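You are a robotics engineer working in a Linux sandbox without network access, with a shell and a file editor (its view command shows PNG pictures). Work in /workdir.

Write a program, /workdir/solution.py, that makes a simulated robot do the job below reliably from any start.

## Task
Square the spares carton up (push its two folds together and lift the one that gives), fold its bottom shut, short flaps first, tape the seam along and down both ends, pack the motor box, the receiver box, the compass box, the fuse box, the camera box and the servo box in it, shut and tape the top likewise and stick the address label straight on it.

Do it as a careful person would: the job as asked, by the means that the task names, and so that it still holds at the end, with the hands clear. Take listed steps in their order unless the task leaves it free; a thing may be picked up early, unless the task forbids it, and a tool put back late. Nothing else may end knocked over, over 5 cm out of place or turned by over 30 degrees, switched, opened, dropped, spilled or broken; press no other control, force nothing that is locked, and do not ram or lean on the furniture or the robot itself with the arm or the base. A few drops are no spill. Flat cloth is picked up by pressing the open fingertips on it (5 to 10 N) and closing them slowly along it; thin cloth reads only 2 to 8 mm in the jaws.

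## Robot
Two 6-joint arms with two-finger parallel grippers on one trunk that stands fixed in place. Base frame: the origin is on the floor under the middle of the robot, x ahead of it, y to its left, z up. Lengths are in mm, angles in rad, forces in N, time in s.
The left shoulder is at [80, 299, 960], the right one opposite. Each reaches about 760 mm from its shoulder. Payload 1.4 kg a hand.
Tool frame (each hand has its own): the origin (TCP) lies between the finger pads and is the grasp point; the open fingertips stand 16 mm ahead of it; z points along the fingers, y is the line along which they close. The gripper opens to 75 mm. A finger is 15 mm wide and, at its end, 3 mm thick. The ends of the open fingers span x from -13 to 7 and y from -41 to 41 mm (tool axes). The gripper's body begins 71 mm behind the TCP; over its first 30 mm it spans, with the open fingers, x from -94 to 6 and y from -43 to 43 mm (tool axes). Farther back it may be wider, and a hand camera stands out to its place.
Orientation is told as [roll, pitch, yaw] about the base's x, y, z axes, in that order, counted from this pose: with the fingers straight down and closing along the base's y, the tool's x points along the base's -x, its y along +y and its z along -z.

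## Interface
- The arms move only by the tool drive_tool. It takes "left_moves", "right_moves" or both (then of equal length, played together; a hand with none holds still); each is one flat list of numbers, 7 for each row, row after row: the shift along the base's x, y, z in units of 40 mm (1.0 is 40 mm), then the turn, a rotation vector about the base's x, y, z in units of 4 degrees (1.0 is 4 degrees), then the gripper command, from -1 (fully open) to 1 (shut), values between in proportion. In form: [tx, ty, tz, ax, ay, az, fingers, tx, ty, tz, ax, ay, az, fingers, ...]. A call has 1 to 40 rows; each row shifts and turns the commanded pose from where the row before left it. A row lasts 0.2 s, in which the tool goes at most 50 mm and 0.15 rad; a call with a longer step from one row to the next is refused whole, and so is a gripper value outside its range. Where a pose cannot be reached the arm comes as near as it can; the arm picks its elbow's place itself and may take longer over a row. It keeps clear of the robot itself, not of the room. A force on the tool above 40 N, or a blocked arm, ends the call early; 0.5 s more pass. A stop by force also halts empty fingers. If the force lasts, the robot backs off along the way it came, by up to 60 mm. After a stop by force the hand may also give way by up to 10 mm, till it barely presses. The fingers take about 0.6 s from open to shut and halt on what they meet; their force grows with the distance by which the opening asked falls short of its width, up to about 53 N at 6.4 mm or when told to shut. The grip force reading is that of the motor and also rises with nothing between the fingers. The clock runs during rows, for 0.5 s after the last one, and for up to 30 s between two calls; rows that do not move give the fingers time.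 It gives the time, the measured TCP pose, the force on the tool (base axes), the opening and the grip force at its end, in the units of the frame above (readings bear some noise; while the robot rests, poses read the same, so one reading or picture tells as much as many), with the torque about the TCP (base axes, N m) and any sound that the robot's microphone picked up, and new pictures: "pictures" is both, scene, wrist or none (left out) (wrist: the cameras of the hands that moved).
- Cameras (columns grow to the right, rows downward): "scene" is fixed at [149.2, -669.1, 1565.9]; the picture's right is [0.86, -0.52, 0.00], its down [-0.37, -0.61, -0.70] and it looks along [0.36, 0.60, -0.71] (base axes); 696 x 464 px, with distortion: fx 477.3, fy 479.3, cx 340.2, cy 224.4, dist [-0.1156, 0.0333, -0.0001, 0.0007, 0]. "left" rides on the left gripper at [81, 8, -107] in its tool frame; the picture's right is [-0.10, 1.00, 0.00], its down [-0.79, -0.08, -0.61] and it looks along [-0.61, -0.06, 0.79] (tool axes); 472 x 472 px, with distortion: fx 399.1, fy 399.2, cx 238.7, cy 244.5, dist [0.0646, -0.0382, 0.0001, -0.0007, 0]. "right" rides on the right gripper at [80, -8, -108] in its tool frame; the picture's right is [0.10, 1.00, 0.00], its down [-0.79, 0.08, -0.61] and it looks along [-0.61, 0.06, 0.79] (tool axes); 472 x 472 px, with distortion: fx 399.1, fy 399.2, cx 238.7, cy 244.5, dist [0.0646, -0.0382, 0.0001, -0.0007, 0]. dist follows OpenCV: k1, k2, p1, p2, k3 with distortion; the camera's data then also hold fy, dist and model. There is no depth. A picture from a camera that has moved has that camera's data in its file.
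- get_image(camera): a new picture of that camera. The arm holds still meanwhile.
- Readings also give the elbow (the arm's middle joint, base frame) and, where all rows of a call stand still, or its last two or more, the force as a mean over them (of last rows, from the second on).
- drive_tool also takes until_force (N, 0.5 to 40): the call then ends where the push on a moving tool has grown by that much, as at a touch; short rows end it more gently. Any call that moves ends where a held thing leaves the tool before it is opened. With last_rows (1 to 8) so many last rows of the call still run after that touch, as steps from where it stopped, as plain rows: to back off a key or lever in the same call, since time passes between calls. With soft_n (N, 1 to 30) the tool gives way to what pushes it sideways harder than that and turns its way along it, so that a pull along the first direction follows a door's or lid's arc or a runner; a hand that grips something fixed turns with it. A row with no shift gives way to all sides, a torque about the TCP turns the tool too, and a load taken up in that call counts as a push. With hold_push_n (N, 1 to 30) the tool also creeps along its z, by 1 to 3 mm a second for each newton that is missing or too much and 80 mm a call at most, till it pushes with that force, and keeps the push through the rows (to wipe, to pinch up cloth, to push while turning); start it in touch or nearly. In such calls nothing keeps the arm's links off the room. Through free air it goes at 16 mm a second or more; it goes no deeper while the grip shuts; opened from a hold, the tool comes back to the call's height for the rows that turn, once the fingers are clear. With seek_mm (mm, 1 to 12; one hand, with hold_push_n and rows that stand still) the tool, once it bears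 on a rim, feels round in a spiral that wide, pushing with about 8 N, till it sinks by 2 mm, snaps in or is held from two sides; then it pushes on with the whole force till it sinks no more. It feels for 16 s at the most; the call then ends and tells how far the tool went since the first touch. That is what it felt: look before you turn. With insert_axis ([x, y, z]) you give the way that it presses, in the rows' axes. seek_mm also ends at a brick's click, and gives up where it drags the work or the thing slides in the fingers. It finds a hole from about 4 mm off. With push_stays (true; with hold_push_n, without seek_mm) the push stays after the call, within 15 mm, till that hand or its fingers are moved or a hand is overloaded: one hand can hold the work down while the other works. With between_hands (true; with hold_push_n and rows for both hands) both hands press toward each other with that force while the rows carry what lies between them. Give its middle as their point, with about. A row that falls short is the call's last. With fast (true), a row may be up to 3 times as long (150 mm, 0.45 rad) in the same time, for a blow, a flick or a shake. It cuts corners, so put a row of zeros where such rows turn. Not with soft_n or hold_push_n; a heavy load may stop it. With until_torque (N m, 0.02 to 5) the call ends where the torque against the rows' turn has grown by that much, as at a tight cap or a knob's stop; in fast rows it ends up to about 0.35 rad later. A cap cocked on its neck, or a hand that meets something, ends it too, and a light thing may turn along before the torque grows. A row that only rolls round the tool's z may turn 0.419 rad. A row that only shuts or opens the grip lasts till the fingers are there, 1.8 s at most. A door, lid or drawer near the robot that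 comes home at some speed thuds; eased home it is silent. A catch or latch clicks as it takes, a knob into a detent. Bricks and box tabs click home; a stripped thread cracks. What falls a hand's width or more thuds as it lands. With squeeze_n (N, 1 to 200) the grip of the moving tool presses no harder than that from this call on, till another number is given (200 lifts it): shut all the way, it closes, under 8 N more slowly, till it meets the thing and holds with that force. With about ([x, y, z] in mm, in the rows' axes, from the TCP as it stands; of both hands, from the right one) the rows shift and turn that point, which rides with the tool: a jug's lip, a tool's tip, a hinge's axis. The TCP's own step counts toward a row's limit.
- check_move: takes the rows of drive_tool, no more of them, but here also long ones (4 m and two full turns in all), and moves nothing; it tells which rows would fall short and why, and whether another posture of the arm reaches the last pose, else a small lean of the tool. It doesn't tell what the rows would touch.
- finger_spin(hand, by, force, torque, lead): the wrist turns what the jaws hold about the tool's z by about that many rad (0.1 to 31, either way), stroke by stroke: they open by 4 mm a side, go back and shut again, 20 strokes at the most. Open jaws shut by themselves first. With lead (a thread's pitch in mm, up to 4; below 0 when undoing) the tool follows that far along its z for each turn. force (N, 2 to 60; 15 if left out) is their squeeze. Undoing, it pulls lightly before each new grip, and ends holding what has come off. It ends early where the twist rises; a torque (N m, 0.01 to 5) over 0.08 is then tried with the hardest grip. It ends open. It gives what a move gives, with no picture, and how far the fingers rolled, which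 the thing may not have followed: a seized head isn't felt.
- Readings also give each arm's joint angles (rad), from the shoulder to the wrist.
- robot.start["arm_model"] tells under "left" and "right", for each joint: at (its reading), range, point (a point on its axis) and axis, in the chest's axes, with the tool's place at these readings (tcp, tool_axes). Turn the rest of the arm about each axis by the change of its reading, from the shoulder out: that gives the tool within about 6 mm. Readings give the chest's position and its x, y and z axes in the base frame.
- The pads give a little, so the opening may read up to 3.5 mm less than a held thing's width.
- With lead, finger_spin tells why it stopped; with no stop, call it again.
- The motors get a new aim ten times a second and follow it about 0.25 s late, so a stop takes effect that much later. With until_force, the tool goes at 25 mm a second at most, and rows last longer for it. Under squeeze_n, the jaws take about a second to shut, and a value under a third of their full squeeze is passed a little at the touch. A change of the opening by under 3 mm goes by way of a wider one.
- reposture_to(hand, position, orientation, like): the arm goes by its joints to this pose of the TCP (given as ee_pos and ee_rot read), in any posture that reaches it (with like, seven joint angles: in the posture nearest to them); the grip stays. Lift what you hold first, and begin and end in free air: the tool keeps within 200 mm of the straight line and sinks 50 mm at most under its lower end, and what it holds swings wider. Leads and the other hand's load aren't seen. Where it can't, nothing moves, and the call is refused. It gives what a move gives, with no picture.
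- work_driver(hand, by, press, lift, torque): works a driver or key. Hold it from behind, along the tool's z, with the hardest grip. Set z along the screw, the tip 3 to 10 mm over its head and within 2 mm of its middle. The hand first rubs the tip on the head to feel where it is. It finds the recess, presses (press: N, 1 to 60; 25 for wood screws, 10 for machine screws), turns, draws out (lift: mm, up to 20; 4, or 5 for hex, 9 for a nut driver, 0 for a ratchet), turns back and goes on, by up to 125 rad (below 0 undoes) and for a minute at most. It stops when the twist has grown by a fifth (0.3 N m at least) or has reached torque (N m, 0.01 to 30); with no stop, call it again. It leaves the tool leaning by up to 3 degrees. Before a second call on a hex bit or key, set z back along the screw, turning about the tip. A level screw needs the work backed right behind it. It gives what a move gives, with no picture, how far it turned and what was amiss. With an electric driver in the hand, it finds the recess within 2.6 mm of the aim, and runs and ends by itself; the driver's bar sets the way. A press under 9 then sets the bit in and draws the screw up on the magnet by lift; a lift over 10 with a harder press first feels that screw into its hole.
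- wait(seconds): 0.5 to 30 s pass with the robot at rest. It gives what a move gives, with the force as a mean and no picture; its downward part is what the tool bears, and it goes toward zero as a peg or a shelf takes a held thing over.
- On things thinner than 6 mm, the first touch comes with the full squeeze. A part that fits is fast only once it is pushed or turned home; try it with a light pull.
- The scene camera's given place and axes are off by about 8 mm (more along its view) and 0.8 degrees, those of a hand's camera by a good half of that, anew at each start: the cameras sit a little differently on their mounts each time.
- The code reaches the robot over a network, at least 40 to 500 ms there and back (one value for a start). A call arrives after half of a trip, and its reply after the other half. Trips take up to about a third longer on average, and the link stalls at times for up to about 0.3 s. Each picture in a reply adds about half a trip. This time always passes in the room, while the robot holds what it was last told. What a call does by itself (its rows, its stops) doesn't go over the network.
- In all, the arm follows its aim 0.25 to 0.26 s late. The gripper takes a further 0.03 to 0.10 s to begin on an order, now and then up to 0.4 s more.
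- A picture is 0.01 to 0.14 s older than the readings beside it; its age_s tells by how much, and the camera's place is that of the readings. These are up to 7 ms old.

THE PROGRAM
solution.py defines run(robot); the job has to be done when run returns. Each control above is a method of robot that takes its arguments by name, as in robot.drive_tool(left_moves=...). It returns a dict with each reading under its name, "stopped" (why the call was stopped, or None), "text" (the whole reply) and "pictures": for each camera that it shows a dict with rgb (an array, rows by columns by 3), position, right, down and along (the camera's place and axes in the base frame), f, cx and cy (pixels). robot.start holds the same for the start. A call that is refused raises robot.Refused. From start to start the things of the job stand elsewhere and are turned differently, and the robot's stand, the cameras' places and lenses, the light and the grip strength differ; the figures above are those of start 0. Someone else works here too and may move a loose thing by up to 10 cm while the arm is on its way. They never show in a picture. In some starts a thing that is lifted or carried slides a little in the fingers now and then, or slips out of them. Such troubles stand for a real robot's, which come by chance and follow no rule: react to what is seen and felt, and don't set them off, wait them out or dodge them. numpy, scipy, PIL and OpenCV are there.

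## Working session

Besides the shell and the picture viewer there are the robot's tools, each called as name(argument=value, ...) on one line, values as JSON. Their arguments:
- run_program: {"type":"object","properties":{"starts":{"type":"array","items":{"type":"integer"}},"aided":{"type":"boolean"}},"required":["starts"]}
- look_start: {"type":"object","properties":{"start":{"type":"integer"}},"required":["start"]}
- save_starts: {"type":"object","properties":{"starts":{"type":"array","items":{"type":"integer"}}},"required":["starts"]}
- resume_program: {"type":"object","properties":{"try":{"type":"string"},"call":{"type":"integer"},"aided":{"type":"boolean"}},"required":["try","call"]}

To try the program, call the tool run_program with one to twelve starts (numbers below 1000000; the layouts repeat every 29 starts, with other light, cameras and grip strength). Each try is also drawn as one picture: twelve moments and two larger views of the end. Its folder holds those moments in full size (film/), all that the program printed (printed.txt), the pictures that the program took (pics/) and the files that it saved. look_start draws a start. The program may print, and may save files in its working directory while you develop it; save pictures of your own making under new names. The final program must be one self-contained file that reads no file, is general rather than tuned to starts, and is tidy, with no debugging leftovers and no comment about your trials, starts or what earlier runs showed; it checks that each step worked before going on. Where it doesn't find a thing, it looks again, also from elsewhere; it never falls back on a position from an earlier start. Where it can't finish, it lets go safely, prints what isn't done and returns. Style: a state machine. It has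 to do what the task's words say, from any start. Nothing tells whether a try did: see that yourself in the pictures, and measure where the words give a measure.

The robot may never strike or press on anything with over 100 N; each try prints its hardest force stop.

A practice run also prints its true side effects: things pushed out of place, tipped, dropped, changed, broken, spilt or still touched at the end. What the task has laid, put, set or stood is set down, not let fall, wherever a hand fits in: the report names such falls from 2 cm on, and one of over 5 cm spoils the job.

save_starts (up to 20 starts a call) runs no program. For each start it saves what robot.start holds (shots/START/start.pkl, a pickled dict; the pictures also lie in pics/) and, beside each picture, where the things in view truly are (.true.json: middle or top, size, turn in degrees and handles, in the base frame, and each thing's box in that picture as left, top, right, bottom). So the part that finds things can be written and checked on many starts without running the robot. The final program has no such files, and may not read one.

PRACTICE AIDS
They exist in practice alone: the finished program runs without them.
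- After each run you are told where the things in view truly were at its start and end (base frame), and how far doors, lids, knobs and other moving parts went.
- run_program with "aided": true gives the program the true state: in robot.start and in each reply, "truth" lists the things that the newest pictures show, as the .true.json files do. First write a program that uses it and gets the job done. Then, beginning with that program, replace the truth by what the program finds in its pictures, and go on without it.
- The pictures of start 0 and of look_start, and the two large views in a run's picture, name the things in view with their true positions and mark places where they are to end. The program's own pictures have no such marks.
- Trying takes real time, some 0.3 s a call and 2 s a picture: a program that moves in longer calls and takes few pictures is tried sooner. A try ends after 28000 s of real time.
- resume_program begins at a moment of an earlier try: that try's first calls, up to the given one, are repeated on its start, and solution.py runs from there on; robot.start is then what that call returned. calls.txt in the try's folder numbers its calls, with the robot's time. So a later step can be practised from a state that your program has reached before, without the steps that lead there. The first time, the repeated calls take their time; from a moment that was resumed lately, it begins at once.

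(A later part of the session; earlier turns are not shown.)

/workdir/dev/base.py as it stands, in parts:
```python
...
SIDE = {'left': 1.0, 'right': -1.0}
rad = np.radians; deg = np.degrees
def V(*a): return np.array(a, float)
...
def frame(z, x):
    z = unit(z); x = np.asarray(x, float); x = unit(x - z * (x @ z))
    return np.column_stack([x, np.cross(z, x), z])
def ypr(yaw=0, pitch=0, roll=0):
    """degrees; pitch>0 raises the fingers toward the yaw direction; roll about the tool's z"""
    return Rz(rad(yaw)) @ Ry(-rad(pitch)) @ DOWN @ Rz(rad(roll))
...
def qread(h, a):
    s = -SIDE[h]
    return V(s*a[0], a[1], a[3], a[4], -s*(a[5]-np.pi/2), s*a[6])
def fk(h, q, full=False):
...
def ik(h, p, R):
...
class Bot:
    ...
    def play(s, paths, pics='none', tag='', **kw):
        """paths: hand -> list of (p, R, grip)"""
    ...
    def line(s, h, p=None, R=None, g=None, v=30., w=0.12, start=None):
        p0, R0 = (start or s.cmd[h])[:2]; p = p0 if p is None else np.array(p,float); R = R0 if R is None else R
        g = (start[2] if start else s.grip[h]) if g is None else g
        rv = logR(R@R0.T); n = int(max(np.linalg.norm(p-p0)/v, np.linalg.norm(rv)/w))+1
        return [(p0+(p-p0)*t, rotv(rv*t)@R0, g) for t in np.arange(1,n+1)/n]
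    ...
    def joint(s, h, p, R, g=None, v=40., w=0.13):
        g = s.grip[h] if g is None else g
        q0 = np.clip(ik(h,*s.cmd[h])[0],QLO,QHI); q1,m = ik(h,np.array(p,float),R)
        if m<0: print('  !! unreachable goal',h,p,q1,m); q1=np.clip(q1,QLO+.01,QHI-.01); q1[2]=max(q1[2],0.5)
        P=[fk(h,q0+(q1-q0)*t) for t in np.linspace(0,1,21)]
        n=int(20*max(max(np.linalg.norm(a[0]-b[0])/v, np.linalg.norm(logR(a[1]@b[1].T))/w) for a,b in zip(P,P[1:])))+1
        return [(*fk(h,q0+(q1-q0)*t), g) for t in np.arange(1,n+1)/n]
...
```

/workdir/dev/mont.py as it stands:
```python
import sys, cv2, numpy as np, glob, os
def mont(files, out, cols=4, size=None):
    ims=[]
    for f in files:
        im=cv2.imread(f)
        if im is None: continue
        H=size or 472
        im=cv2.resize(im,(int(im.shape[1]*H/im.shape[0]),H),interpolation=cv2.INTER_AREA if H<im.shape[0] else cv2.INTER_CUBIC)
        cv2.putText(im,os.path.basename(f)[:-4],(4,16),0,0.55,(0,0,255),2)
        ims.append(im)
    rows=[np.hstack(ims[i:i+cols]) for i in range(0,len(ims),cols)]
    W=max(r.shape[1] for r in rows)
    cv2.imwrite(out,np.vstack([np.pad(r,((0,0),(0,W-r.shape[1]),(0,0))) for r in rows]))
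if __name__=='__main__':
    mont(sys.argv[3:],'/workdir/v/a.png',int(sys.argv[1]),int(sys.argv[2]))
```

View /workdir/v/a.png

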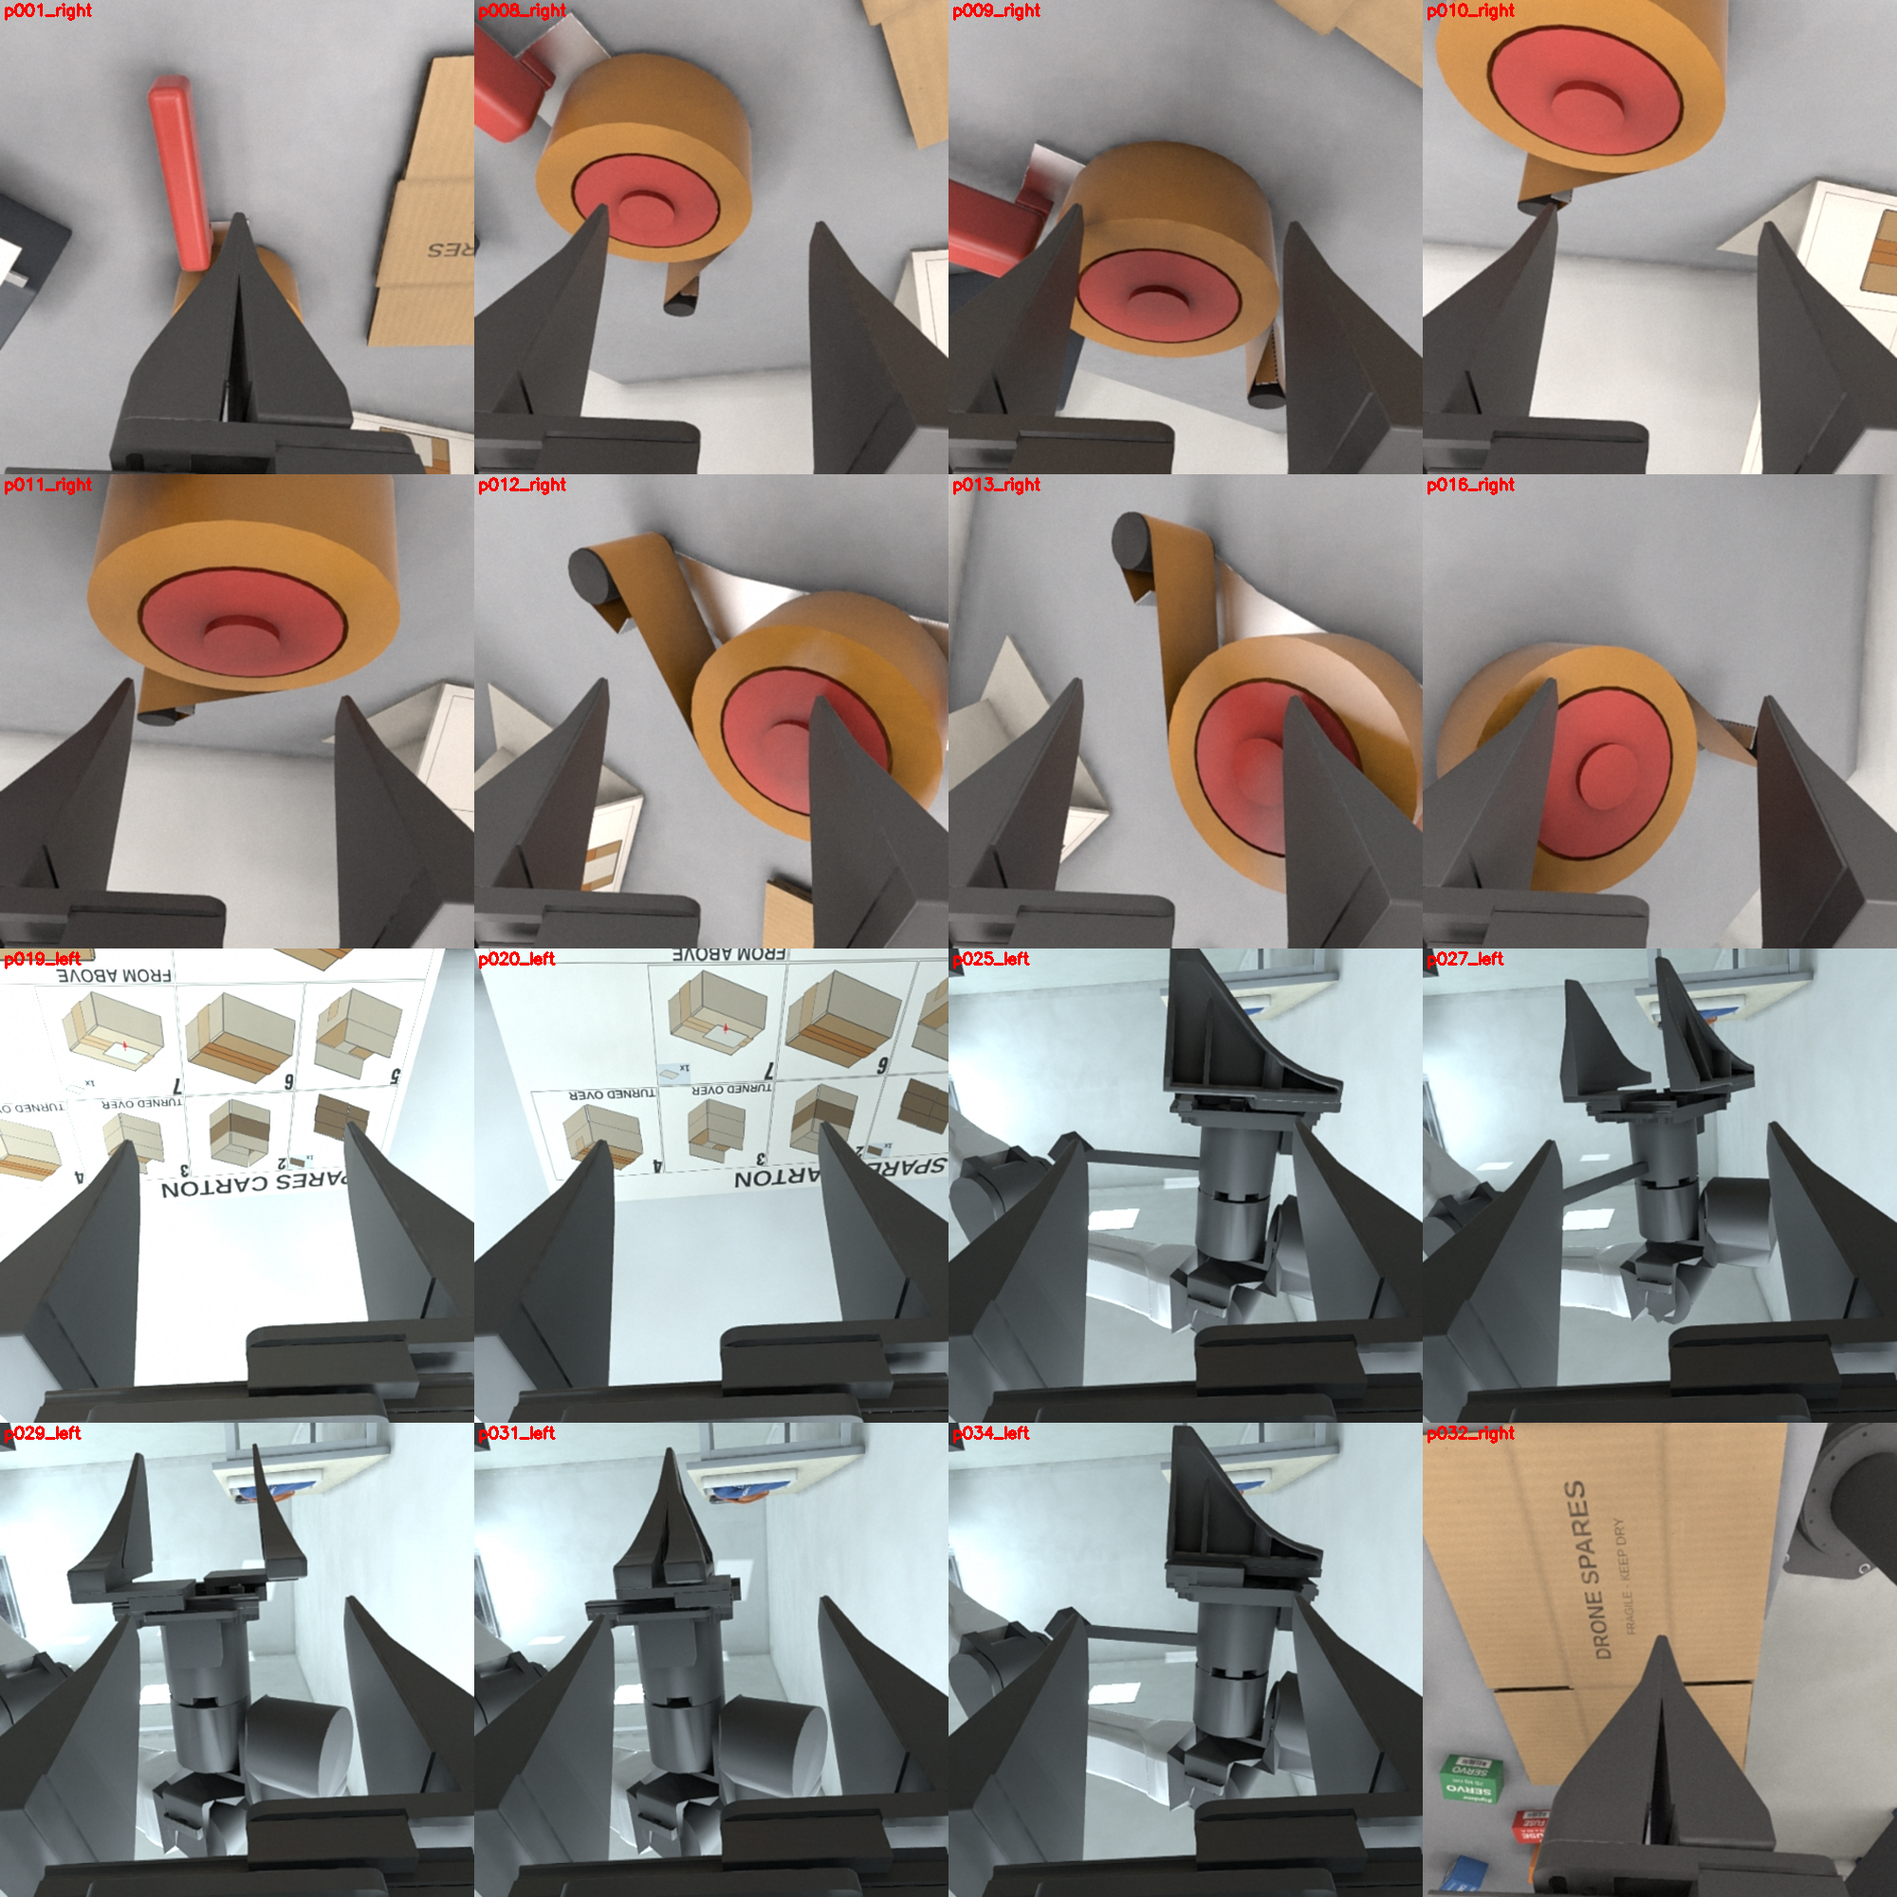

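```bash
cd /workdir; cat > solution.py <<'EOF'
import sys; sys.path.insert(0,'/workdir/dev')
from base import *
def run(robot):
    b=Bot(robot)
    C=b.truth['C']; c=V(*C['centre'][:2],740); a=rad(C['yaw']); u=V(np.cos(a),np.sin(a),0); v=np.cross(Z,u)
    def at(s,z,tilt):
        R=frame(-Z*np.cos(rad(tilt))+u*np.sin(rad(tilt)),-v)
        return c+u*s+Z*z-16*R[:,2],R
    def both(l,r,v=30,**kw): return b.play({'left':b.line('left',*at(*l),v=v),'right':b.line('right',*at(*r),v=v)},**kw)
    b.play({'left':b.joint('left',*at(-130,70,0),g=1),'right':b.joint('right',*at(290,70,-15),g=1)})
    both((-130,15,0),(290,15,-15),pics='both')
    both((-130,-3,0),(290,-3,-15),v=5,pics='both')
    for d in [0,15,30,45,60]:
        both((-110+d,-3,d*0.12),(270-d,0,-15-d*0.12),v=5,pics='scene')
    for z in [10,20,35,50,70]:
        both((-110+d,-3,d*0.12),(270-d,z,-15-d*0.12),v=5,pics='both')
EOF
python3 -c "
import json
for i in range(29):
    d=json.load(open(f'shots/{i}/pics/000_scene.true.json'))
    print(i,[(t['name'][:3],[int(x) for x in t['centre'][:2]]) for t in d['things'] if t['name'].endswith('box')])
"
```

```text
0 [('mot', [559, 411]), ('rec', [473, 306]), ('com', [708, 99]), ('fus', [570, 327]), ('cam', [689, 471]), ('ser', [639, 235])]
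1 [('mot', [462, 337]), ('rec', [564, 432]), ('com', [555, 529]), ('fus', [488, 444]), ('cam', [383, 482]), ('ser', [625, 289])]
2 [('mot', [395, 270]), ('rec', [543, 374]), ('com', [475, 282]), ('fus', [568, 254]), ('cam', [663, 247]), ('ser', [673, 369])]
3 [('mot', [319, 294]), ('rec', [482, 379]), ('com', [305, 372]), ('fus', [567, 317]), ('cam', [324, 502]), ('ser', [565, 213])]
4 [('mot', [405, 237]), ('rec', [427, 394]), ('com', [481, 303]), ('fus', [614, 260]), ('cam', [655, 437]), ('ser', [513, 436])]
5 [('mot', [440, 417]), ('rec', [357, 441]), ('com', [430, 595]), ('fus', [688, 295]), ('cam', [558, 428]), ('ser', [659, 418])]
6 [('mot', [259, 331]), ('rec', [352, 472]), ('com', [486, 279]), ('fus', [442, 368]), ('cam', [434, 460]), ('ser', [603, 336])]
7 [('mot', [476, 552]), ('rec', [349, 452]), ('com', [554, 183]), ('fus', [513, 315]), ('cam', [559, -8]), ('ser', [374, 373])]
8 [('mot', [554, 264]), ('rec', [359, 256]), ('com', [328, 410]), ('fus', [455, 419]), ('cam', [672, 425]), ('ser', [456, 287])]
9 [('mot', [700, 351]), ('rec', [613, 397]), ('com', [702, 268]), ('fus', [352, 441]), ('cam', [511, 344]), ('ser', [565, 487])]
10 [('mot', [496, 417]), ('rec', [373, 515]), ('com', [631, 140]), ('fus', [616, 417]), ('cam', [294, 386]), ('ser', [489, 516])]
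11 [('mot', [469, 342]), ('rec', [561, 350]), ('com', [661, 206]), ('fus', [648, 340]), ('cam', [560, 538]), ('ser', [481, 447])]
12 [('mot', [547, 407]), ('rec', [464, 452]), ('com', [501, 323]), ('fus', [712, 104]), ('cam', [700, 355]), ('ser', [630, 488])]
13 [('mot', [482, 271]), ('rec', [401, 418]), ('com', [283, 333]), ('fus', [575, 170]), ('cam', [575, 35]), ('ser', [490, 413])]
14 [('mot', [289, 247]), ('rec', [377, 482]), ('com', [436, 308]), ('fus', [344, 348]), ('cam', [574, 257]), ('ser', [486, 475])]
15 [('mot', [283, 259]), ('rec', [453, 293]), ('com', [368, 317]), ('fus', [360, 486]), ('cam', [589, 234]), ('ser', [565, 358])]
16 [('mot', [453, 282]), ('rec', [367, 335]), ('com', [697, 340]), ('fus', [541, 243]), ('cam', [484, 429]), ('ser', [647, 205])]
17 [('mot', [344, 455]), ('rec', [267, 528]), ('com', [512, 532]), ('fus', [422, 396]), ('cam', [569, 263]), ('ser', [595, 365])]
18 [('mot', [567, 178]), ('rec', [579, 368]), ('com', [369, 176]), ('fus', [451, 269]), ('cam', [370, 287]), ('ser', [656, 233])]
19 [('mot', [316, 207]), ('rec', [437, 403]), ('com', [517, 294]), ('fus', [403, 272]), ('cam', [637, 239]), ('ser', [314, 413])]
20 [('mot', [483, 443]), ('rec', [607, 395]), ('com', [408, 381]), ('fus', [315, 425]), ('cam', [537, 561]), ('ser', [316, 528])]
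21 [('mot', [517, 384]), ('rec', [550, 252]), ('com', [358, 421]), ('fus', [435, 317]), ('cam', [605, 411]), ('ser', [298, 529])]
22 [('mot', [319, 367]), ('rec', [254, 496]), ('com', [613, 325]), ('fus', [413, 471]), ('cam', [241, 409]), ('ser', [522, 135])]
23 [('mot', [372, 412]), ('rec', [385, 514]), ('com', [430, 590]), ('fus', [548, 397]), ('cam', [646, 451]), ('ser', [546, 502])]
24 [('mot', [605, 343]), ('rec', [407, 548]), ('com', [681, 321]), ('fus', [450, 390]), ('cam', [490, 505]), ('ser', [709, 467])]
25 [('mot', [316, 198]), ('rec', [325, 329]), ('com', [508, 262]), ('fus', [593, 326]), ('cam', [340, 458]), ('ser', [460, 350])]
26 [('mot', [559, 250]), ('rec', [495, 455]), ('com', [391, 389]), ('fus', [685, 299]), ('cam', [744, 430]), ('ser', [586, 412])]
27 [('mot', [657, 297]), ('rec', [471, 574]), ('com', [740, 381]), ('fus', [434, 389]), ('cam', [568, 532]), ('ser', [537, 355])]
28 [('mot', [292, 347]), ('rec', [436, 531]), ('com', [435, 443]), ('fus', [549, 409]), ('cam', [472, 296]), ('ser', [349, 520])]
```

run_program(starts=[0], aided=true)

```text
start 0: the program ran to its end; ended at 19 s after 13 calls; force stops 0; side effects: spares carton right is still touched; spares carton left is still touched; picture: runs/005_start0/film.png
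truly, at the start (base frame, mm): spares carton middle [465.0, 122.0, 742.0], turned -81.0 degrees; motor box middle [559.0, 411.0, 759.0], turned -7.0 degrees; spares carton inside top [421.0, 115.0, 823.0], turned -81.0 degrees; receiver box middle [473.0, 306.0, 752.0], turned -152.0 degrees; compass box middle [708.0, 99.0, 754.0], turned 151.0 degrees; fuse box middle [570.0, 327.0, 753.0], turned 9.0 degrees; camera box middle [689.0, 471.0, 758.0], turned 60.0 degrees; servo box middle [639.0, 235.0, 754.0], turned -5.0 degrees; address label middle [529.0, -457.0, 815.0], turned -121.0 degrees; spares carton back bottom flap middle [401.0, -51.0, 751.0], turned to 0.0 degrees (shut 90.0, open 0.0); spares carton right bottom flap middle [410.0, -80.0, 745.0], turned to -0.0 degrees (shut 90.0, open 0.0); spares carton left bottom flap middle [374.0, 137.0, 748.0], turned to 0.0 degrees (shut 90.0, open 0.0); spares carton left wall middle [460.0, 151.0, 748.0], turned to 2.0 degrees (shut 90.0, open 0.0); spares carton front bottom flap middle [375.0, 107.0, 742.0], turned to 0.0 degrees (shut 90.0, open 0.0); spares carton left top flap middle [547.0, 166.0, 748.0], turned to 0.0 degrees (shut 90.0, open 0.0); spares carton back wall middle [491.0, -36.0, 751.0], turned to 178.0 degrees (shut 90.0, open 0.0)
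truly, at the end (base frame, mm): spares carton middle [464.0, 122.0, 757.0], turned -80.0 degrees; motor box middle [559.0, 411.0, 759.0], turned -7.0 degrees; spares carton inside top [418.0, 125.0, 838.0], turned -80.0 degrees; receiver box middle [473.0, 306.0, 752.0], turned -152.0 degrees; compass box middle [708.0, 99.0, 754.0], turned 151.0 degrees; fuse box middle [570.0, 327.0, 753.0], turned 9.0 degrees; servo box middle [639.0, 235.0, 754.0], turned -5.0 degrees; address label middle [529.0, -457.0, 815.0], turned -121.0 degrees; spares carton left wall middle [459.0, 152.0, 759.0], turned to 2.0 degrees (shut 90.0, open 0.0); spares carton right wall middle [497.0, -63.0, 786.0], turned to 2.0 degrees (shut 90.0, open 0.0); spares carton back wall middle [492.0, -33.0, 788.0], turned to 178.0 degrees (shut 90.0, open 0.0); spares carton left top flap middle [545.0, 168.0, 759.0], turned to 0.0 degrees (shut 90.0, open 0.0); spares carton left bottom flap middle [373.0, 137.0, 759.0], turned to 0.0 degrees (shut 90.0, open 0.0); spares carton right bottom flap middle [411.0, -78.0, 786.0], turned to -0.0 degrees (shut 90.0, open 0.0); red tape gun middle [552.0, -271.0, 769.0], turned 10.0 degrees; spares carton front bottom flap middle [374.0, 106.0, 757.0], turned to 0.0 degrees (shut 90.0, open 0.0)
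truly, parts that move: spares carton back bottom flap turns from 90 (shut) to 0 (open) degrees: 0 at the start, 0 to 0 on the way, 0 at the end; spares carton right bottom flap turns from 90 (shut) to 0 (open) degrees: -0 at the start, -0 to -0 on the way, -0 at the end; spares carton left bottom flap turns from 90 (shut) to 0 (open) degrees: 0 at the start, 0 to 0 on the way, 0 at the end; spares carton left wall turns from 90 (shut) to 0 (open) degrees: 2 at the start, 2 to 2 on the way, 2 at the end; spares carton front bottom flap turns from 90 (shut) to 0 (open) degrees: 0 at the start, 0 to 0 on the way, 0 at the end; spares carton left top flap turns from 90 (shut) to 0 (open) degrees: 0 at the start, 0 to 0 on the way, 0 at the end; spares carton back wall turns from 90 (shut) to 0 (open) degrees: 178 at the start, 178 to 178 on the way, 178 at the end; spares carton right wall turns from 90 (shut) to 0 (open) degrees: 2 at the start, 2 to 2 on the way, 2 at the end
0] y-80.0 tNone C:[464.0, 122.0, 742.0] y-80.0 t0 address label:[529.0, -457.0, 815.0] y-121.0 t0 babofl=0 bawa=178 lebofl=0 letofl=0 lewa=2 red tape gun:[552.0, -271.0, 769.0] y10.0 t0 ribofl=-0 riwa=2
#9  t=12.8 | L p=[446.9 227.1 756. ] e=[-10.   53.7   3.1] eR=[ 9.7  2.9 -0.1] F=[-2.  11.4  2.4] w=0.0 g=40.7 | R p=[ 509.2 -142.2  758.9] e=[ 10.4 -50.8  -5.9] eR=[-8.1 -1.5 -1.2] F=[ 5.8 -9.4  1.7] w=0.0 g=36.0 
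      truth C inside:[420.0, 114.0, 823.0] y-80.0 tNone C:[464.0, 122.0, 742.0] y-80.0 t0 address label:[529.0, -457.0, 815.0] y-121.0 t0 babofl=0 bawa=178 lebofl=0 letofl=0 lewa=2 red tape gun:[552.0, -271.0, 769.0] y10.0 t0 ribofl=-0 riwa=2
#10  t=14.1 | L p=[446.8 227.1 756. ] e=[-10.1  53.7   3.1] eR=[ 9.7  2.9 -0.1] F=[-1.6 11.1  3.3] w=0.0 g=40.0 | R p=[ 509.1 -142.6  759.2] e=[ 10.3 -51.2 -15.6] eR=[-8.3 -1.5 -1.1] F=[  1.  -10.4  -1.1] w=0.0 g=36.3 
      truth C inside:[420.0, 114.0, 824.0] y-80.0 tNone C:[464.0, 122.0, 742.0] y-80.0 t0 address label:[529.0, -457.0, 815.0] y-121.0 t0 babofl=0 bawa=178 lebofl=0 letofl=0 lewa=2 red tape gun:[552.0, -271.0, 769.0] y10.0 t0 ribofl=-0 riwa=2
#11  t=15.7 | L p=[446.8 227.  756. ] e=[-10.1  53.6   3.1] eR=[ 9.7  2.9 -0.1] F=[-2.5 12.   3.2] w=0.0 g=40.2 | R p=[ 509.7 -142.3  773.4] e=[ 10.9 -50.9 -16.4] eR=[-8.2 -1.6 -1.1] F=[ 1.4 -9.8 -1.4] w=0.0 g=36.5 
      truth C inside:[420.0, 117.0, 828.0] y-80.0 tNone C:[464.0, 122.0, 746.0] y-80.0 t2 address label:[529.0, -457.0, 815.0] y-121.0 t0 bawa=178 frbofl=0 lebofl=0 letofl=0 lewa=2 red tape gun:[552.0, -271.0, 769.0] y10.0 t0 ribofl=-0 riwa=2
#12  t=17.2 | L p=[446.8 226.9 755.9] e=[-10.1  53.5   3. ] eR=[ 9.7  2.9 -0.1] F=[-1.6 11.5  3.1] w=0.0 g=40.5 | R p=[ 509.4 -141.7  790.9] e=[ 10.6 -50.3 -13.9] eR=[-8.5 -1.7 -1.1] F=[ 0.5 -9.7  0. ] w=0.0 g=36.1 
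      truth C inside:[419.0, 121.0, 832.0] y-80.0 tNone C:[464.0, 122.0, 751.0] y-80.0 t5 address label:[529.0, -457.0, 815.0] y-121.0 t0 bawa=178 frbofl=0 lebofl=0 letofl=0 lewa=2 red tape gun:[552.0, -271.0, 769.0] y10.0 t0 ribofl=-0 riwa=2
#13  t=18.9 | L p=[446.8 226.8 755.9] e=[-10.1  53.4   3. ] eR=[ 9.8  2.9 -0.1] F=[-2.6 11.5  3. ] w=0.0 g=40.0 | R p=[ 509.1 -139.6  811.1] e=[ 10.3 -48.2 -13.7] eR=[-8.4 -1.8 -1. ] F=[ 1.2 -8.5  0.1] w=0.0 g=36.2 
      truth C inside:[418.0, 125.0, 838.0] y-80.0 tNone C:[464.0, 122.0, 757.0] y-80.0 t8 address label:[529.0, -457.0, 815.0] y-121.0 t0 bawa=178 frbofl=0 lebofl=0 letofl=0 lewa=2 red tape gun:[552.0, -271.0, 769.0] y10.0 t0 ribofl=-0 riwa=2
```

```bash
cd /workdir; grep -v truth runs/005_start0/printed.txt | head -8 | cut -c1-250; python3 dev/mont.py 3 472 runs/005_start0/p0{03,13}_{left,right,scene}.png
```

```text
#1  t=2.5 | L p=[443.  250.7 827.3] e=[-1.7  0.3  1.3] eR=[ 0.1  0.1 -0.3] F=[-1.7  0.3 -0.6] w=0.0 g=40.9 | R p=[ 510.4 -169.1  825.6] e=[-0.6 -0.6  0.1] eR=[-0.5  0.  -0.4] F=[-5.1 -0.8  0.1] w=0.0 g=36.7 
#2  t=3.5 | L p=[445.3 249.8 773.2] e=[ 0.6 -0.6  2.2] eR=[ 0.  -0.3 -0.3] F=[-2.6 -0.1  0.3] w=0.0 g=40.3 | R p=[ 511.7 -169.6  773.9] e=[ 0.7 -1.1  3.4] eR=[-0.5 -0.3 -0.4] F=[-0.7 -1.1  0.9] w=0.0 g=36.3 
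#3  t=5.0 | L p=[446.6 250.  755.8] e=[ 1.9 -0.4  2.8] eR=[ 0.1 -0.4 -0.2] F=[-0.2 -0.5  0.3] w=0.0 g=40.3 | R p=[ 511.  -168.2  756.8] e=[-0.   0.3  4.3] eR=[-0.5 -0.  -0.2] F=[ 2.3 -0.7  0.6] w=0.0 g=36.6 
#4  t=6.7 | L p=[447.9 234.3 755.7] e=[0.1 3.7 2.7] eR=[ 0.5 -0.1 -0.3] F=[-0.4 -0.4 -0.6] w=0.0 g=40.3 | R p=[ 508.  -150.8  757.4] e=[ 0.1 -2.   1.9] eR=[-0.6 -0.  -0.1] F=[ 0.1 -1.2 -0.5] w=0.0 g=36.9 
#5  t=7.9 | L p=[448.3 230.9 756. ] e=[-1.8 14.6  3. ] eR=[2.  0.5 0. ] F=[1.4 2.8 1.5] w=0.0 g=40.9 | R p=[ 508.1 -145.9  757.7] e=[  2.5 -11.5   2.4] eR=[-1.6 -0.4 -0.1] F=[-0.3 -2.7  0.9] w=0.0 g=36.3 
#6  t=9.1 | L p=[448.1 229.6 755.9] e=[-4.2 27.6  2.9] eR=[ 4.7  1.  -0. ] F=[-1.9  5.8 -0.7] w=0.0 g=41.0 | R p=[ 508.3 -144.9  757.5] e=[  5.  -24.8   2.3] eR=[-3.5 -0.7 -0.3] F=[-0.8 -6.   1.1] w=0.0 g=36.4 
#7  t=10.3 | L p=[447.7 228.5 755.7] e=[-6.9 40.8  2.8] eR=[6.9 2.1 0. ] F=[-1.7  8.6  2. ] w=0.0 g=40.7 | R p=[ 508.8 -143.8  757.8] e=[  7.7 -38.1   2.8] eR=[-5.3 -0.9 -0.7] F=[ 1.1 -8.3  2.4] w=0.0 g=36.5 
#8  t=11.6 | L p=[447.  227.1 755.9] e=[-9.9 53.7  3. ] eR=[ 9.7  2.9 -0.1] F=[-2.2 11.1  3.5] w=0.0 g=40.4 | R p=[ 509.1 -142.4  757.4] e=[ 10.3 -51.    2.6] eR=[-7.4 -1.2 -1.2] F=[ 1.2 -9.2  4.1] w=0.0 g=36.4 
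```

View /workdir/v/a.png

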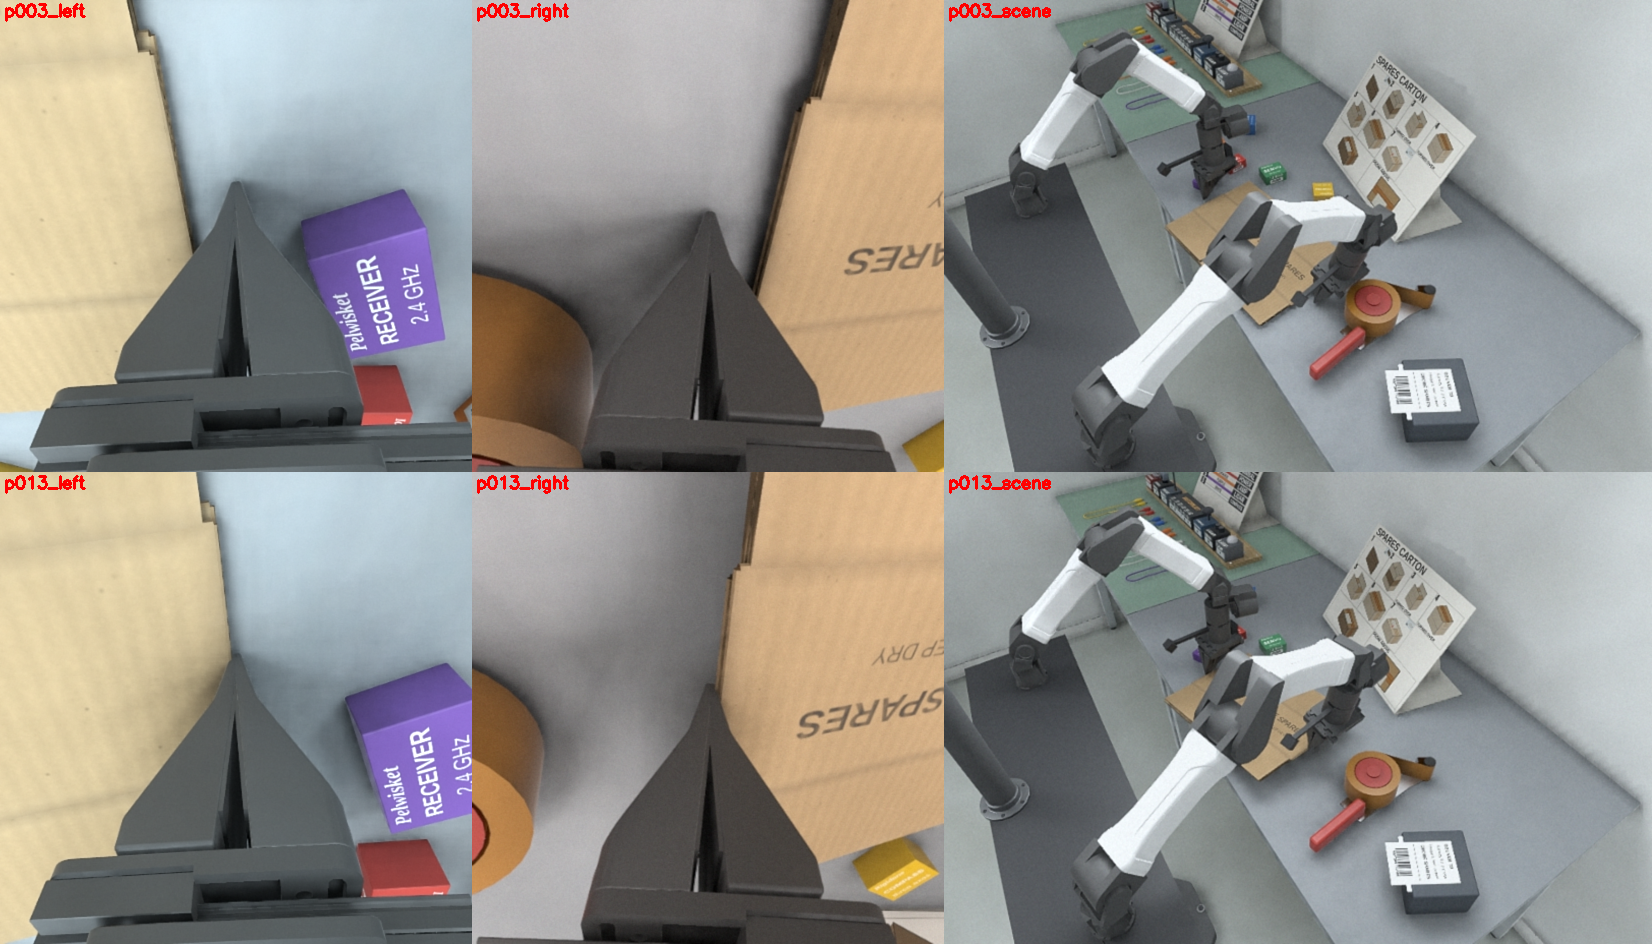

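```bash
cd /workdir; cat >> dev/base.py <<'EOF'
KQ = V(80,80,80,10,10,10)*1000
def jac(h,q,at):
    p,R,P,A=fk(h,q,True); return np.vstack([np.cross(A,at-P).T,A.T])
def press(h,p,R,F,at=None):
    q,m=ik(h,np.array(p,float),R); at=p+16*R[:,2] if at is None else at
    return fk(h,q+jac(h,q,at)[:3].T@np.array(F,float)/KQ)
EOF
python3 -c "
import sys; sys.path.insert(0,'dev')
from base import *
for run,ns in (('005',[6,7,8,9,13]),('004',[9,13,16])):
  L=pickle.load(open(f'runs/{run}_start0/log.pkl','rb'))
  for n in ns:
    r=L[n]
    for h in SIDE:
        if run=='004' and h=='left': continue
        q=qread(h,r[h+'_joint angles']); qc=ik(h,*r['cmd'][h])[0]
        tau=jac(h,q,V(*r[h+'_ee_pos'])).T@np.r_[r[h+'_ft_force'],1000*V(*r[h+'_torque'])]/1000
        print(n,h,np.round(q-qc,3).tolist(),tau, tau/(q-qc))
"
cat > solution.py <<'EOF'
import sys; sys.path.insert(0,'/workdir/dev')
from base import *
def run(robot):
    b=Bot(robot)
    C=b.truth['C']; c=V(*C['centre'][:2],740); a=rad(C['yaw']); u=V(np.cos(a),np.sin(a),0); v=np.cross(Z,u)
    def at(h,s,z,tilt,F=0):
        R=frame(-Z*np.cos(rad(tilt))+u*np.sin(rad(tilt)),-v)
        return press(h,c+u*s+Z*z-16*R[:,2],R,u*F*SIDE[h])
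    def both(l,r,v=30,**kw): return b.play({'left':b.line('left',*at('left',*l),v=v),'right':b.line('right',*at('right',*r),v=v)},**kw)
    b.play({'left':b.joint('left',*at('left',-130,70,0),g=1),'right':b.joint('right',*at('right',290,70,-15),g=1)})
    both((-130,15,0),(290,15,-15))
    both((-130,-3,0),(290,-3,-15),v=5)
    both((-112,-3,0),(272,-1,-20),v=5)
    both((-112,-3,0,8),(272,0,-20,8),v=5)
    for F in [8,12,15,18,21,24,27,30]:
        both((-110,-3,0,F),(270,35,-20,F),v=5,pics='both')
        if b.truth['C left wall']['now']>10: break
EOF
```

```text
6 left [0.03, -0.009, 0.004, 0.038, 0.076, 0.031] [2.07 0.85 1.17 0.66 0.95 0.31] [ 68.93 -91.04 267.84  17.14  12.44  10.19]
6 right [-0.029, -0.011, -0.002, 0.023, -0.061, -0.027] [-2.49 -0.02  0.46  0.59 -0.88 -0.3 ] [  85.55    1.57 -307.64   25.63   14.46   11.21]
7 left [0.047, -0.007, 0.001, 0.063, 0.11, 0.046] [ 3.11 -0.11  0.8   0.84  1.37  0.49] [ 66.69  14.95 543.02  13.28  12.42  10.57]
7 right [-0.047, -0.012, -0.005, 0.037, -0.093, -0.039] [-3.84 -0.91 -0.23  0.3  -1.25 -0.39] [82.3  73.43 51.42  7.95 13.42  9.98]
8 left [0.055, -0.007, 0.001, 0.091, 0.157, 0.058] [ 4.06 -0.49  0.89  1.13  1.81  0.58] [ 73.6   72.59 704.19  12.44  11.54   9.96]
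8 right [-0.063, -0.019, -0.001, 0.051, -0.128, -0.049] [-4.25 -1.61 -0.5   0.43 -1.3  -0.4 ] [ 67.24  86.07 858.96   8.59  10.09   8.31]
9 left [0.055, -0.009, 0.001, 0.091, 0.157, 0.058] [ 4.21 -0.11  1.02  1.04  1.83  0.56] [ 76.49  12.72 808.05  11.49  11.65   9.73]
9 right [-0.058, -0.008, 0.007, 0.027, -0.14, -0.047] [-5.08 -1.43 -1.33 -0.71 -1.65 -0.47] [  87.22  180.7  -201.83  -26.69   11.79   10.19]
13 left [0.054, -0.007, 0.001, 0.092, 0.159, 0.057] [ 4.27 -0.21  1.15  1.22  1.87  0.51] [ 78.89  30.7  909.24  13.27  11.8    8.89]
13 right [-0.051, -0.003, 0.026, -0.002, -0.147, -0.044] [-3.95  0.07  0.2   0.2  -1.46 -0.44] [  77.12  -25.7     7.67 -103.91    9.93   10.07]
9 right [0.007, -0.103, 0.022, -0.024, -0.027, -0.019] [-0.12 -4.9  -2.1   0.63 -0.47 -0.18] [-17.51  47.73 -95.56 -26.41  17.19   9.58]
13 right [0.002, -0.038, -0.012, -0.023, -0.004, 0.004] [ 0.65 -1.86 -0.84 -0.24 -0.   -0.03] [361.98  49.36  70.49  10.78   0.22  -7.24]
16 right [-0.001, -0.027, -0.022, -0.014, 0.011, -0.002] [-0.12 -2.06 -1.09 -0.38  0.08  0.06] [ 79.78  75.53  49.57  27.96   7.52 -31.45]
```

run_program(starts=[0], aided=true)

```text
start 0: the program ran to its end; ended at 22 s after 13 calls; force stops 0; side effects: spares carton right is still touched; spares carton left is still touched; picture: runs/006_start0/film.png
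truly, at the start (base frame, mm): spares carton middle [465.0, 122.0, 742.0], turned -81.0 degrees; motor box middle [559.0, 411.0, 759.0], turned -7.0 degrees; spares carton inside top [421.0, 115.0, 823.0], turned -81.0 degrees; receiver box middle [473.0, 306.0, 752.0], turned -152.0 degrees; compass box middle [708.0, 99.0, 754.0], turned 151.0 degrees; fuse box middle [570.0, 327.0, 753.0], turned 9.0 degrees; camera box middle [689.0, 471.0, 758.0], turned 60.0 degrees; servo box middle [639.0, 235.0, 754.0], turned -5.0 degrees; address label middle [529.0, -457.0, 815.0], turned -121.0 degrees; spares carton back bottom flap middle [401.0, -51.0, 751.0], turned to 0.0 degrees (shut 90.0, open 0.0); spares carton right bottom flap middle [410.0, -80.0, 745.0], turned to -0.0 degrees (shut 90.0, open 0.0); spares carton left bottom flap middle [374.0, 137.0, 748.0], turned to 0.0 degrees (shut 90.0, open 0.0); spares carton left wall middle [460.0, 151.0, 748.0], turned to 2.0 degrees (shut 90.0, open 0.0); spares carton front bottom flap middle [375.0, 107.0, 742.0], turned to 0.0 degrees (shut 90.0, open 0.0); spares carton left top flap middle [547.0, 166.0, 748.0], turned to 0.0 degrees (shut 90.0, open 0.0); spares carton back wall middle [491.0, -36.0, 751.0], turned to 178.0 degrees (shut 90.0, open 0.0)
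truly, at the end (base frame, mm): spares carton middle [466.0, 121.0, 754.0], turned -80.0 degrees; spares carton inside top [421.0, 122.0, 835.0], turned -80.0 degrees; receiver box middle [473.0, 306.0, 752.0], turned -152.0 degrees; compass box middle [708.0, 99.0, 754.0], turned 151.0 degrees; fuse box middle [570.0, 327.0, 753.0], turned 9.0 degrees; camera box middle [689.0, 471.0, 758.0], turned 60.0 degrees; servo box middle [639.0, 235.0, 754.0], turned -5.0 degrees; address label middle [529.0, -457.0, 815.0], turned -121.0 degrees; spares carton left wall middle [461.0, 151.0, 757.0], turned to 2.0 degrees (shut 90.0, open 0.0); spares carton right wall middle [498.0, -65.0, 778.0], turned to 2.0 degrees (shut 90.0, open 0.0); spares carton back wall middle [492.0, -35.0, 781.0], turned to 178.0 degrees (shut 90.0, open 0.0); spares carton left top flap middle [547.0, 166.0, 757.0], turned to 0.0 degrees (shut 90.0, open 0.0); spares carton left bottom flap middle [375.0, 136.0, 757.0], turned to 0.0 degrees (shut 90.0, open 0.0); spares carton right bottom flap middle [411.0, -80.0, 777.0], turned to -0.0 degrees (shut 90.0, open 0.0); spares carton right top flap middle [584.0, -50.0, 777.0], turned to -0.0 degrees (shut 90.0, open 0.0); red tape gun middle [552.0, -271.0, 769.0], turned 10.0 degrees
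truly, parts that move: spares carton back bottom flap turns from 90 (shut) to 0 (open) degrees: 0 at the start, 0 to 0 on the way, 0 at the end; spares carton right bottom flap turns from 90 (shut) to 0 (open) degrees: -0 at the start, -0 to -0 on the way, -0 at the end; spares carton left bottom flap turns from 90 (shut) to 0 (open) degrees: 0 at the start, 0 to 0 on the way, 0 at the end; spares carton left wall turns from 90 (shut) to 0 (open) degrees: 2 at the start, 2 to 2 on the way, 2 at the end; spares carton front bottom flap turns from 90 (shut) to 0 (open) degrees: 0 at the start, 0 to 0 on the way, 0 at the end; spares carton left top flap turns from 90 (shut) to 0 (open) degrees: 0 at the start, 0 to 0 on the way, 0 at the end; spares carton back wall turns from 90 (shut) to 0 (open) degrees: 178 at the start, 178 to 178 on the way, 178 at the end; spares carton right wall turns from 90 (shut) to 0 (open) degrees: 2 at the start, 2 to 2 on the way, 2 at the end
81.0 t5 address label:[529.0, -457.0, 815.0] y-121.0 t0 bawa=178 lebofl=0 letofl=0 lewa=2 red tape gun:[552.0, -271.0, 769.0] y10.0 t0 ribofl=-0 ritofl=-0 riwa=2
#9  t=15.8 | L p=[449.8 224.4 755.9] e=[-22.4  88.5 -18.4] eR=[18.2  5.1  1.4] F=[-3.8 16.7  0.5] w=0.0 g=40.6 | R p=[ 506.1 -141.6  794. ] e=[ 25.9 -83.7 -23.7] eR=[-15.3  -5.   -2.5] F=[  5.3 -17.   -0.1] w=0.0 g=36.2 
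      truth C inside:[420.0, 121.0, 833.0] y-81.0 tNone C:[466.0, 121.0, 752.0] y-81.0 t5 address label:[529.0, -457.0, 815.0] y-121.0 t0 bawa=178 lebofl=0 letofl=0 lewa=2 red tape gun:[552.0, -271.0, 769.0] y10.0 t0 ribofl=-0 ritofl=-0 riwa=2
#10  t=17.3 | L p=[449.7 223.6 755.8] e=[-24.6 103.2 -24.5] eR=[21.4  5.9  2. ] F=[-3.9 19.5  1. ] w=0.0 g=39.7 | R p=[ 505.4 -140.7  795.3] e=[ 31.1 -96.8 -28.4] eR=[-17.8  -6.   -3. ] F=[ -0.2 -19.6   1. ] w=0.0 g=36.9 
      truth C inside:[420.0, 121.0, 834.0] y-81.0 tNone C:[466.0, 121.0, 752.0] y-81.0 t6 address label:[529.0, -457.0, 815.0] y-121.0 t0 bawa=178 lebofl=0 letofl=0 lewa=2 red tape gun:[552.0, -271.0, 769.0] y10.0 t0 ribofl=-0 ritofl=-0 riwa=2
#11  t=18.8 | L p=[449.9 222.9 756.1] e=[-25.9 117.7 -30.7] eR=[24.5  6.4  2.7] F=[-2.6 22.3  1.1] w=0.0 g=40.2 | R p=[ 505.4 -139.1  797.1] e=[  37.2 -108.7  -33. ] eR=[-20.3  -7.4  -3.4] F=[  3.  -21.5   1.1] w=0.0 g=36.5 
      truth C inside:[420.0, 122.0, 834.0] y-81.0 tNone C:[466.0, 121.0, 753.0] y-81.0 t6 address label:[529.0, -457.0, 815.0] y-121.0 t0 bawa=178 lebofl=0 letofl=0 lewa=2 red tape gun:[552.0, -271.0, 769.0] y10.0 t0 ribofl=-0 ritofl=-0 riwa=2
#12  t=20.4 | L p=[450.2 222.  756. ] e=[-26.5 131.9 -38. ] eR=[27.8  6.6  3.5] F=[-4.2 25.5  0.4] w=0.0 g=39.9 | R p=[ 505.7 -137.9  798.8] e=[  44.  -120.6  -38. ] eR=[-22.8  -8.8  -3.9] F=[  4.6 -25.1   2.4] w=0.0 g=35.6 
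      truth C inside:[420.0, 122.0, 834.0] y-80.0 tNone C:[466.0, 121.0, 753.0] y-80.0 t6 address label:[529.0, -457.0, 815.0] y-121.0 t0 bawa=178 lebofl=0 letofl=0 lewa=2 red tape gun:[552.0, -271.0, 769.0] y10.0 t0 ribofl=-0 ritofl=-0 riwa=2
#13  t=22.0 | L p=[450.6 220.8 756.1] e=[-26.3 145.4 -45.6] eR=[30.9  6.9  4.2] F=[-6.4 28.3  0.3] w=0.0 g=39.8 | R p=[ 505.5 -136.5  800.8] e=[  50.5 -131.7  -43.1] eR=[-25.1 -10.1  -4.5] F=[  2.9 -28.7   2.6] w=0.0 g=36.1 
      truth C inside:[421.0, 122.0, 835.0] y-80.0 tNone C:[466.0, 121.0, 754.0] y-80.0 t6 address label:[529.0, -457.0, 815.0] y-121.0 t0 bawa=178 lebofl=0 letofl=0 lewa=2 red tape gun:[552.0, -271.0, 769.0] y10.0 t0 ribofl=-0 ritofl=-0 riwa=2
```

```bash
cd /workdir; cat > solution.py <<'EOF'
import sys; sys.path.insert(0,'/workdir/dev')
from base import *
def run(robot):
    b=Bot(robot)
    C=b.truth['C']; c=V(*C['centre'][:2],740); a=rad(C['yaw']); u=V(np.cos(a),np.sin(a),0); v=np.cross(Z,u)
    def at(h,s,z,tilt,F=0):
        R=frame(-Z*np.cos(rad(tilt))+u*np.sin(rad(tilt)),-v)
        return press(h,c+u*s+Z*z-16*R[:,2],R,u*F*SIDE[h])
    def both(l,r,v=30,**kw): return b.play({'left':b.line('left',*at('left',*l),v=v),'right':b.line('right',*at('right',*r),v=v)},**kw)
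    b.play({'left':b.joint('left',c-110*u-100*v+Z*50,ypr(9,50)),'right':b.joint('right',c+270*u-100*v+Z*50,ypr(9,50))},pics='wrist')
    b.play({'left':b.joint('left',c-110*u-110*v+Z*32,ypr(9,50)),'right':b.joint('right',c+270*u-110*v+Z*32,ypr(9,50))},pics='wrist')
    b.play({'left':b.joint('left',*at('left',-130,70,10),g=1),'right':b.joint('right',*at('right',290,70,0),g=1)})
    both((-125,15,20),(290,15,0))
    both((-125,-3,25),(290,-3,5),v=5)
    both((-112,-3,25),(272,-3,5),v=5)
    for F in [5,8,12,15,18,21,24,27,30]:
        both((-110,-3,25,F),(270,-3,5,F),v=5,pics='both')
        if b.truth['C left wall']['now']>10: break
EOF
```

```text
(no output)
```

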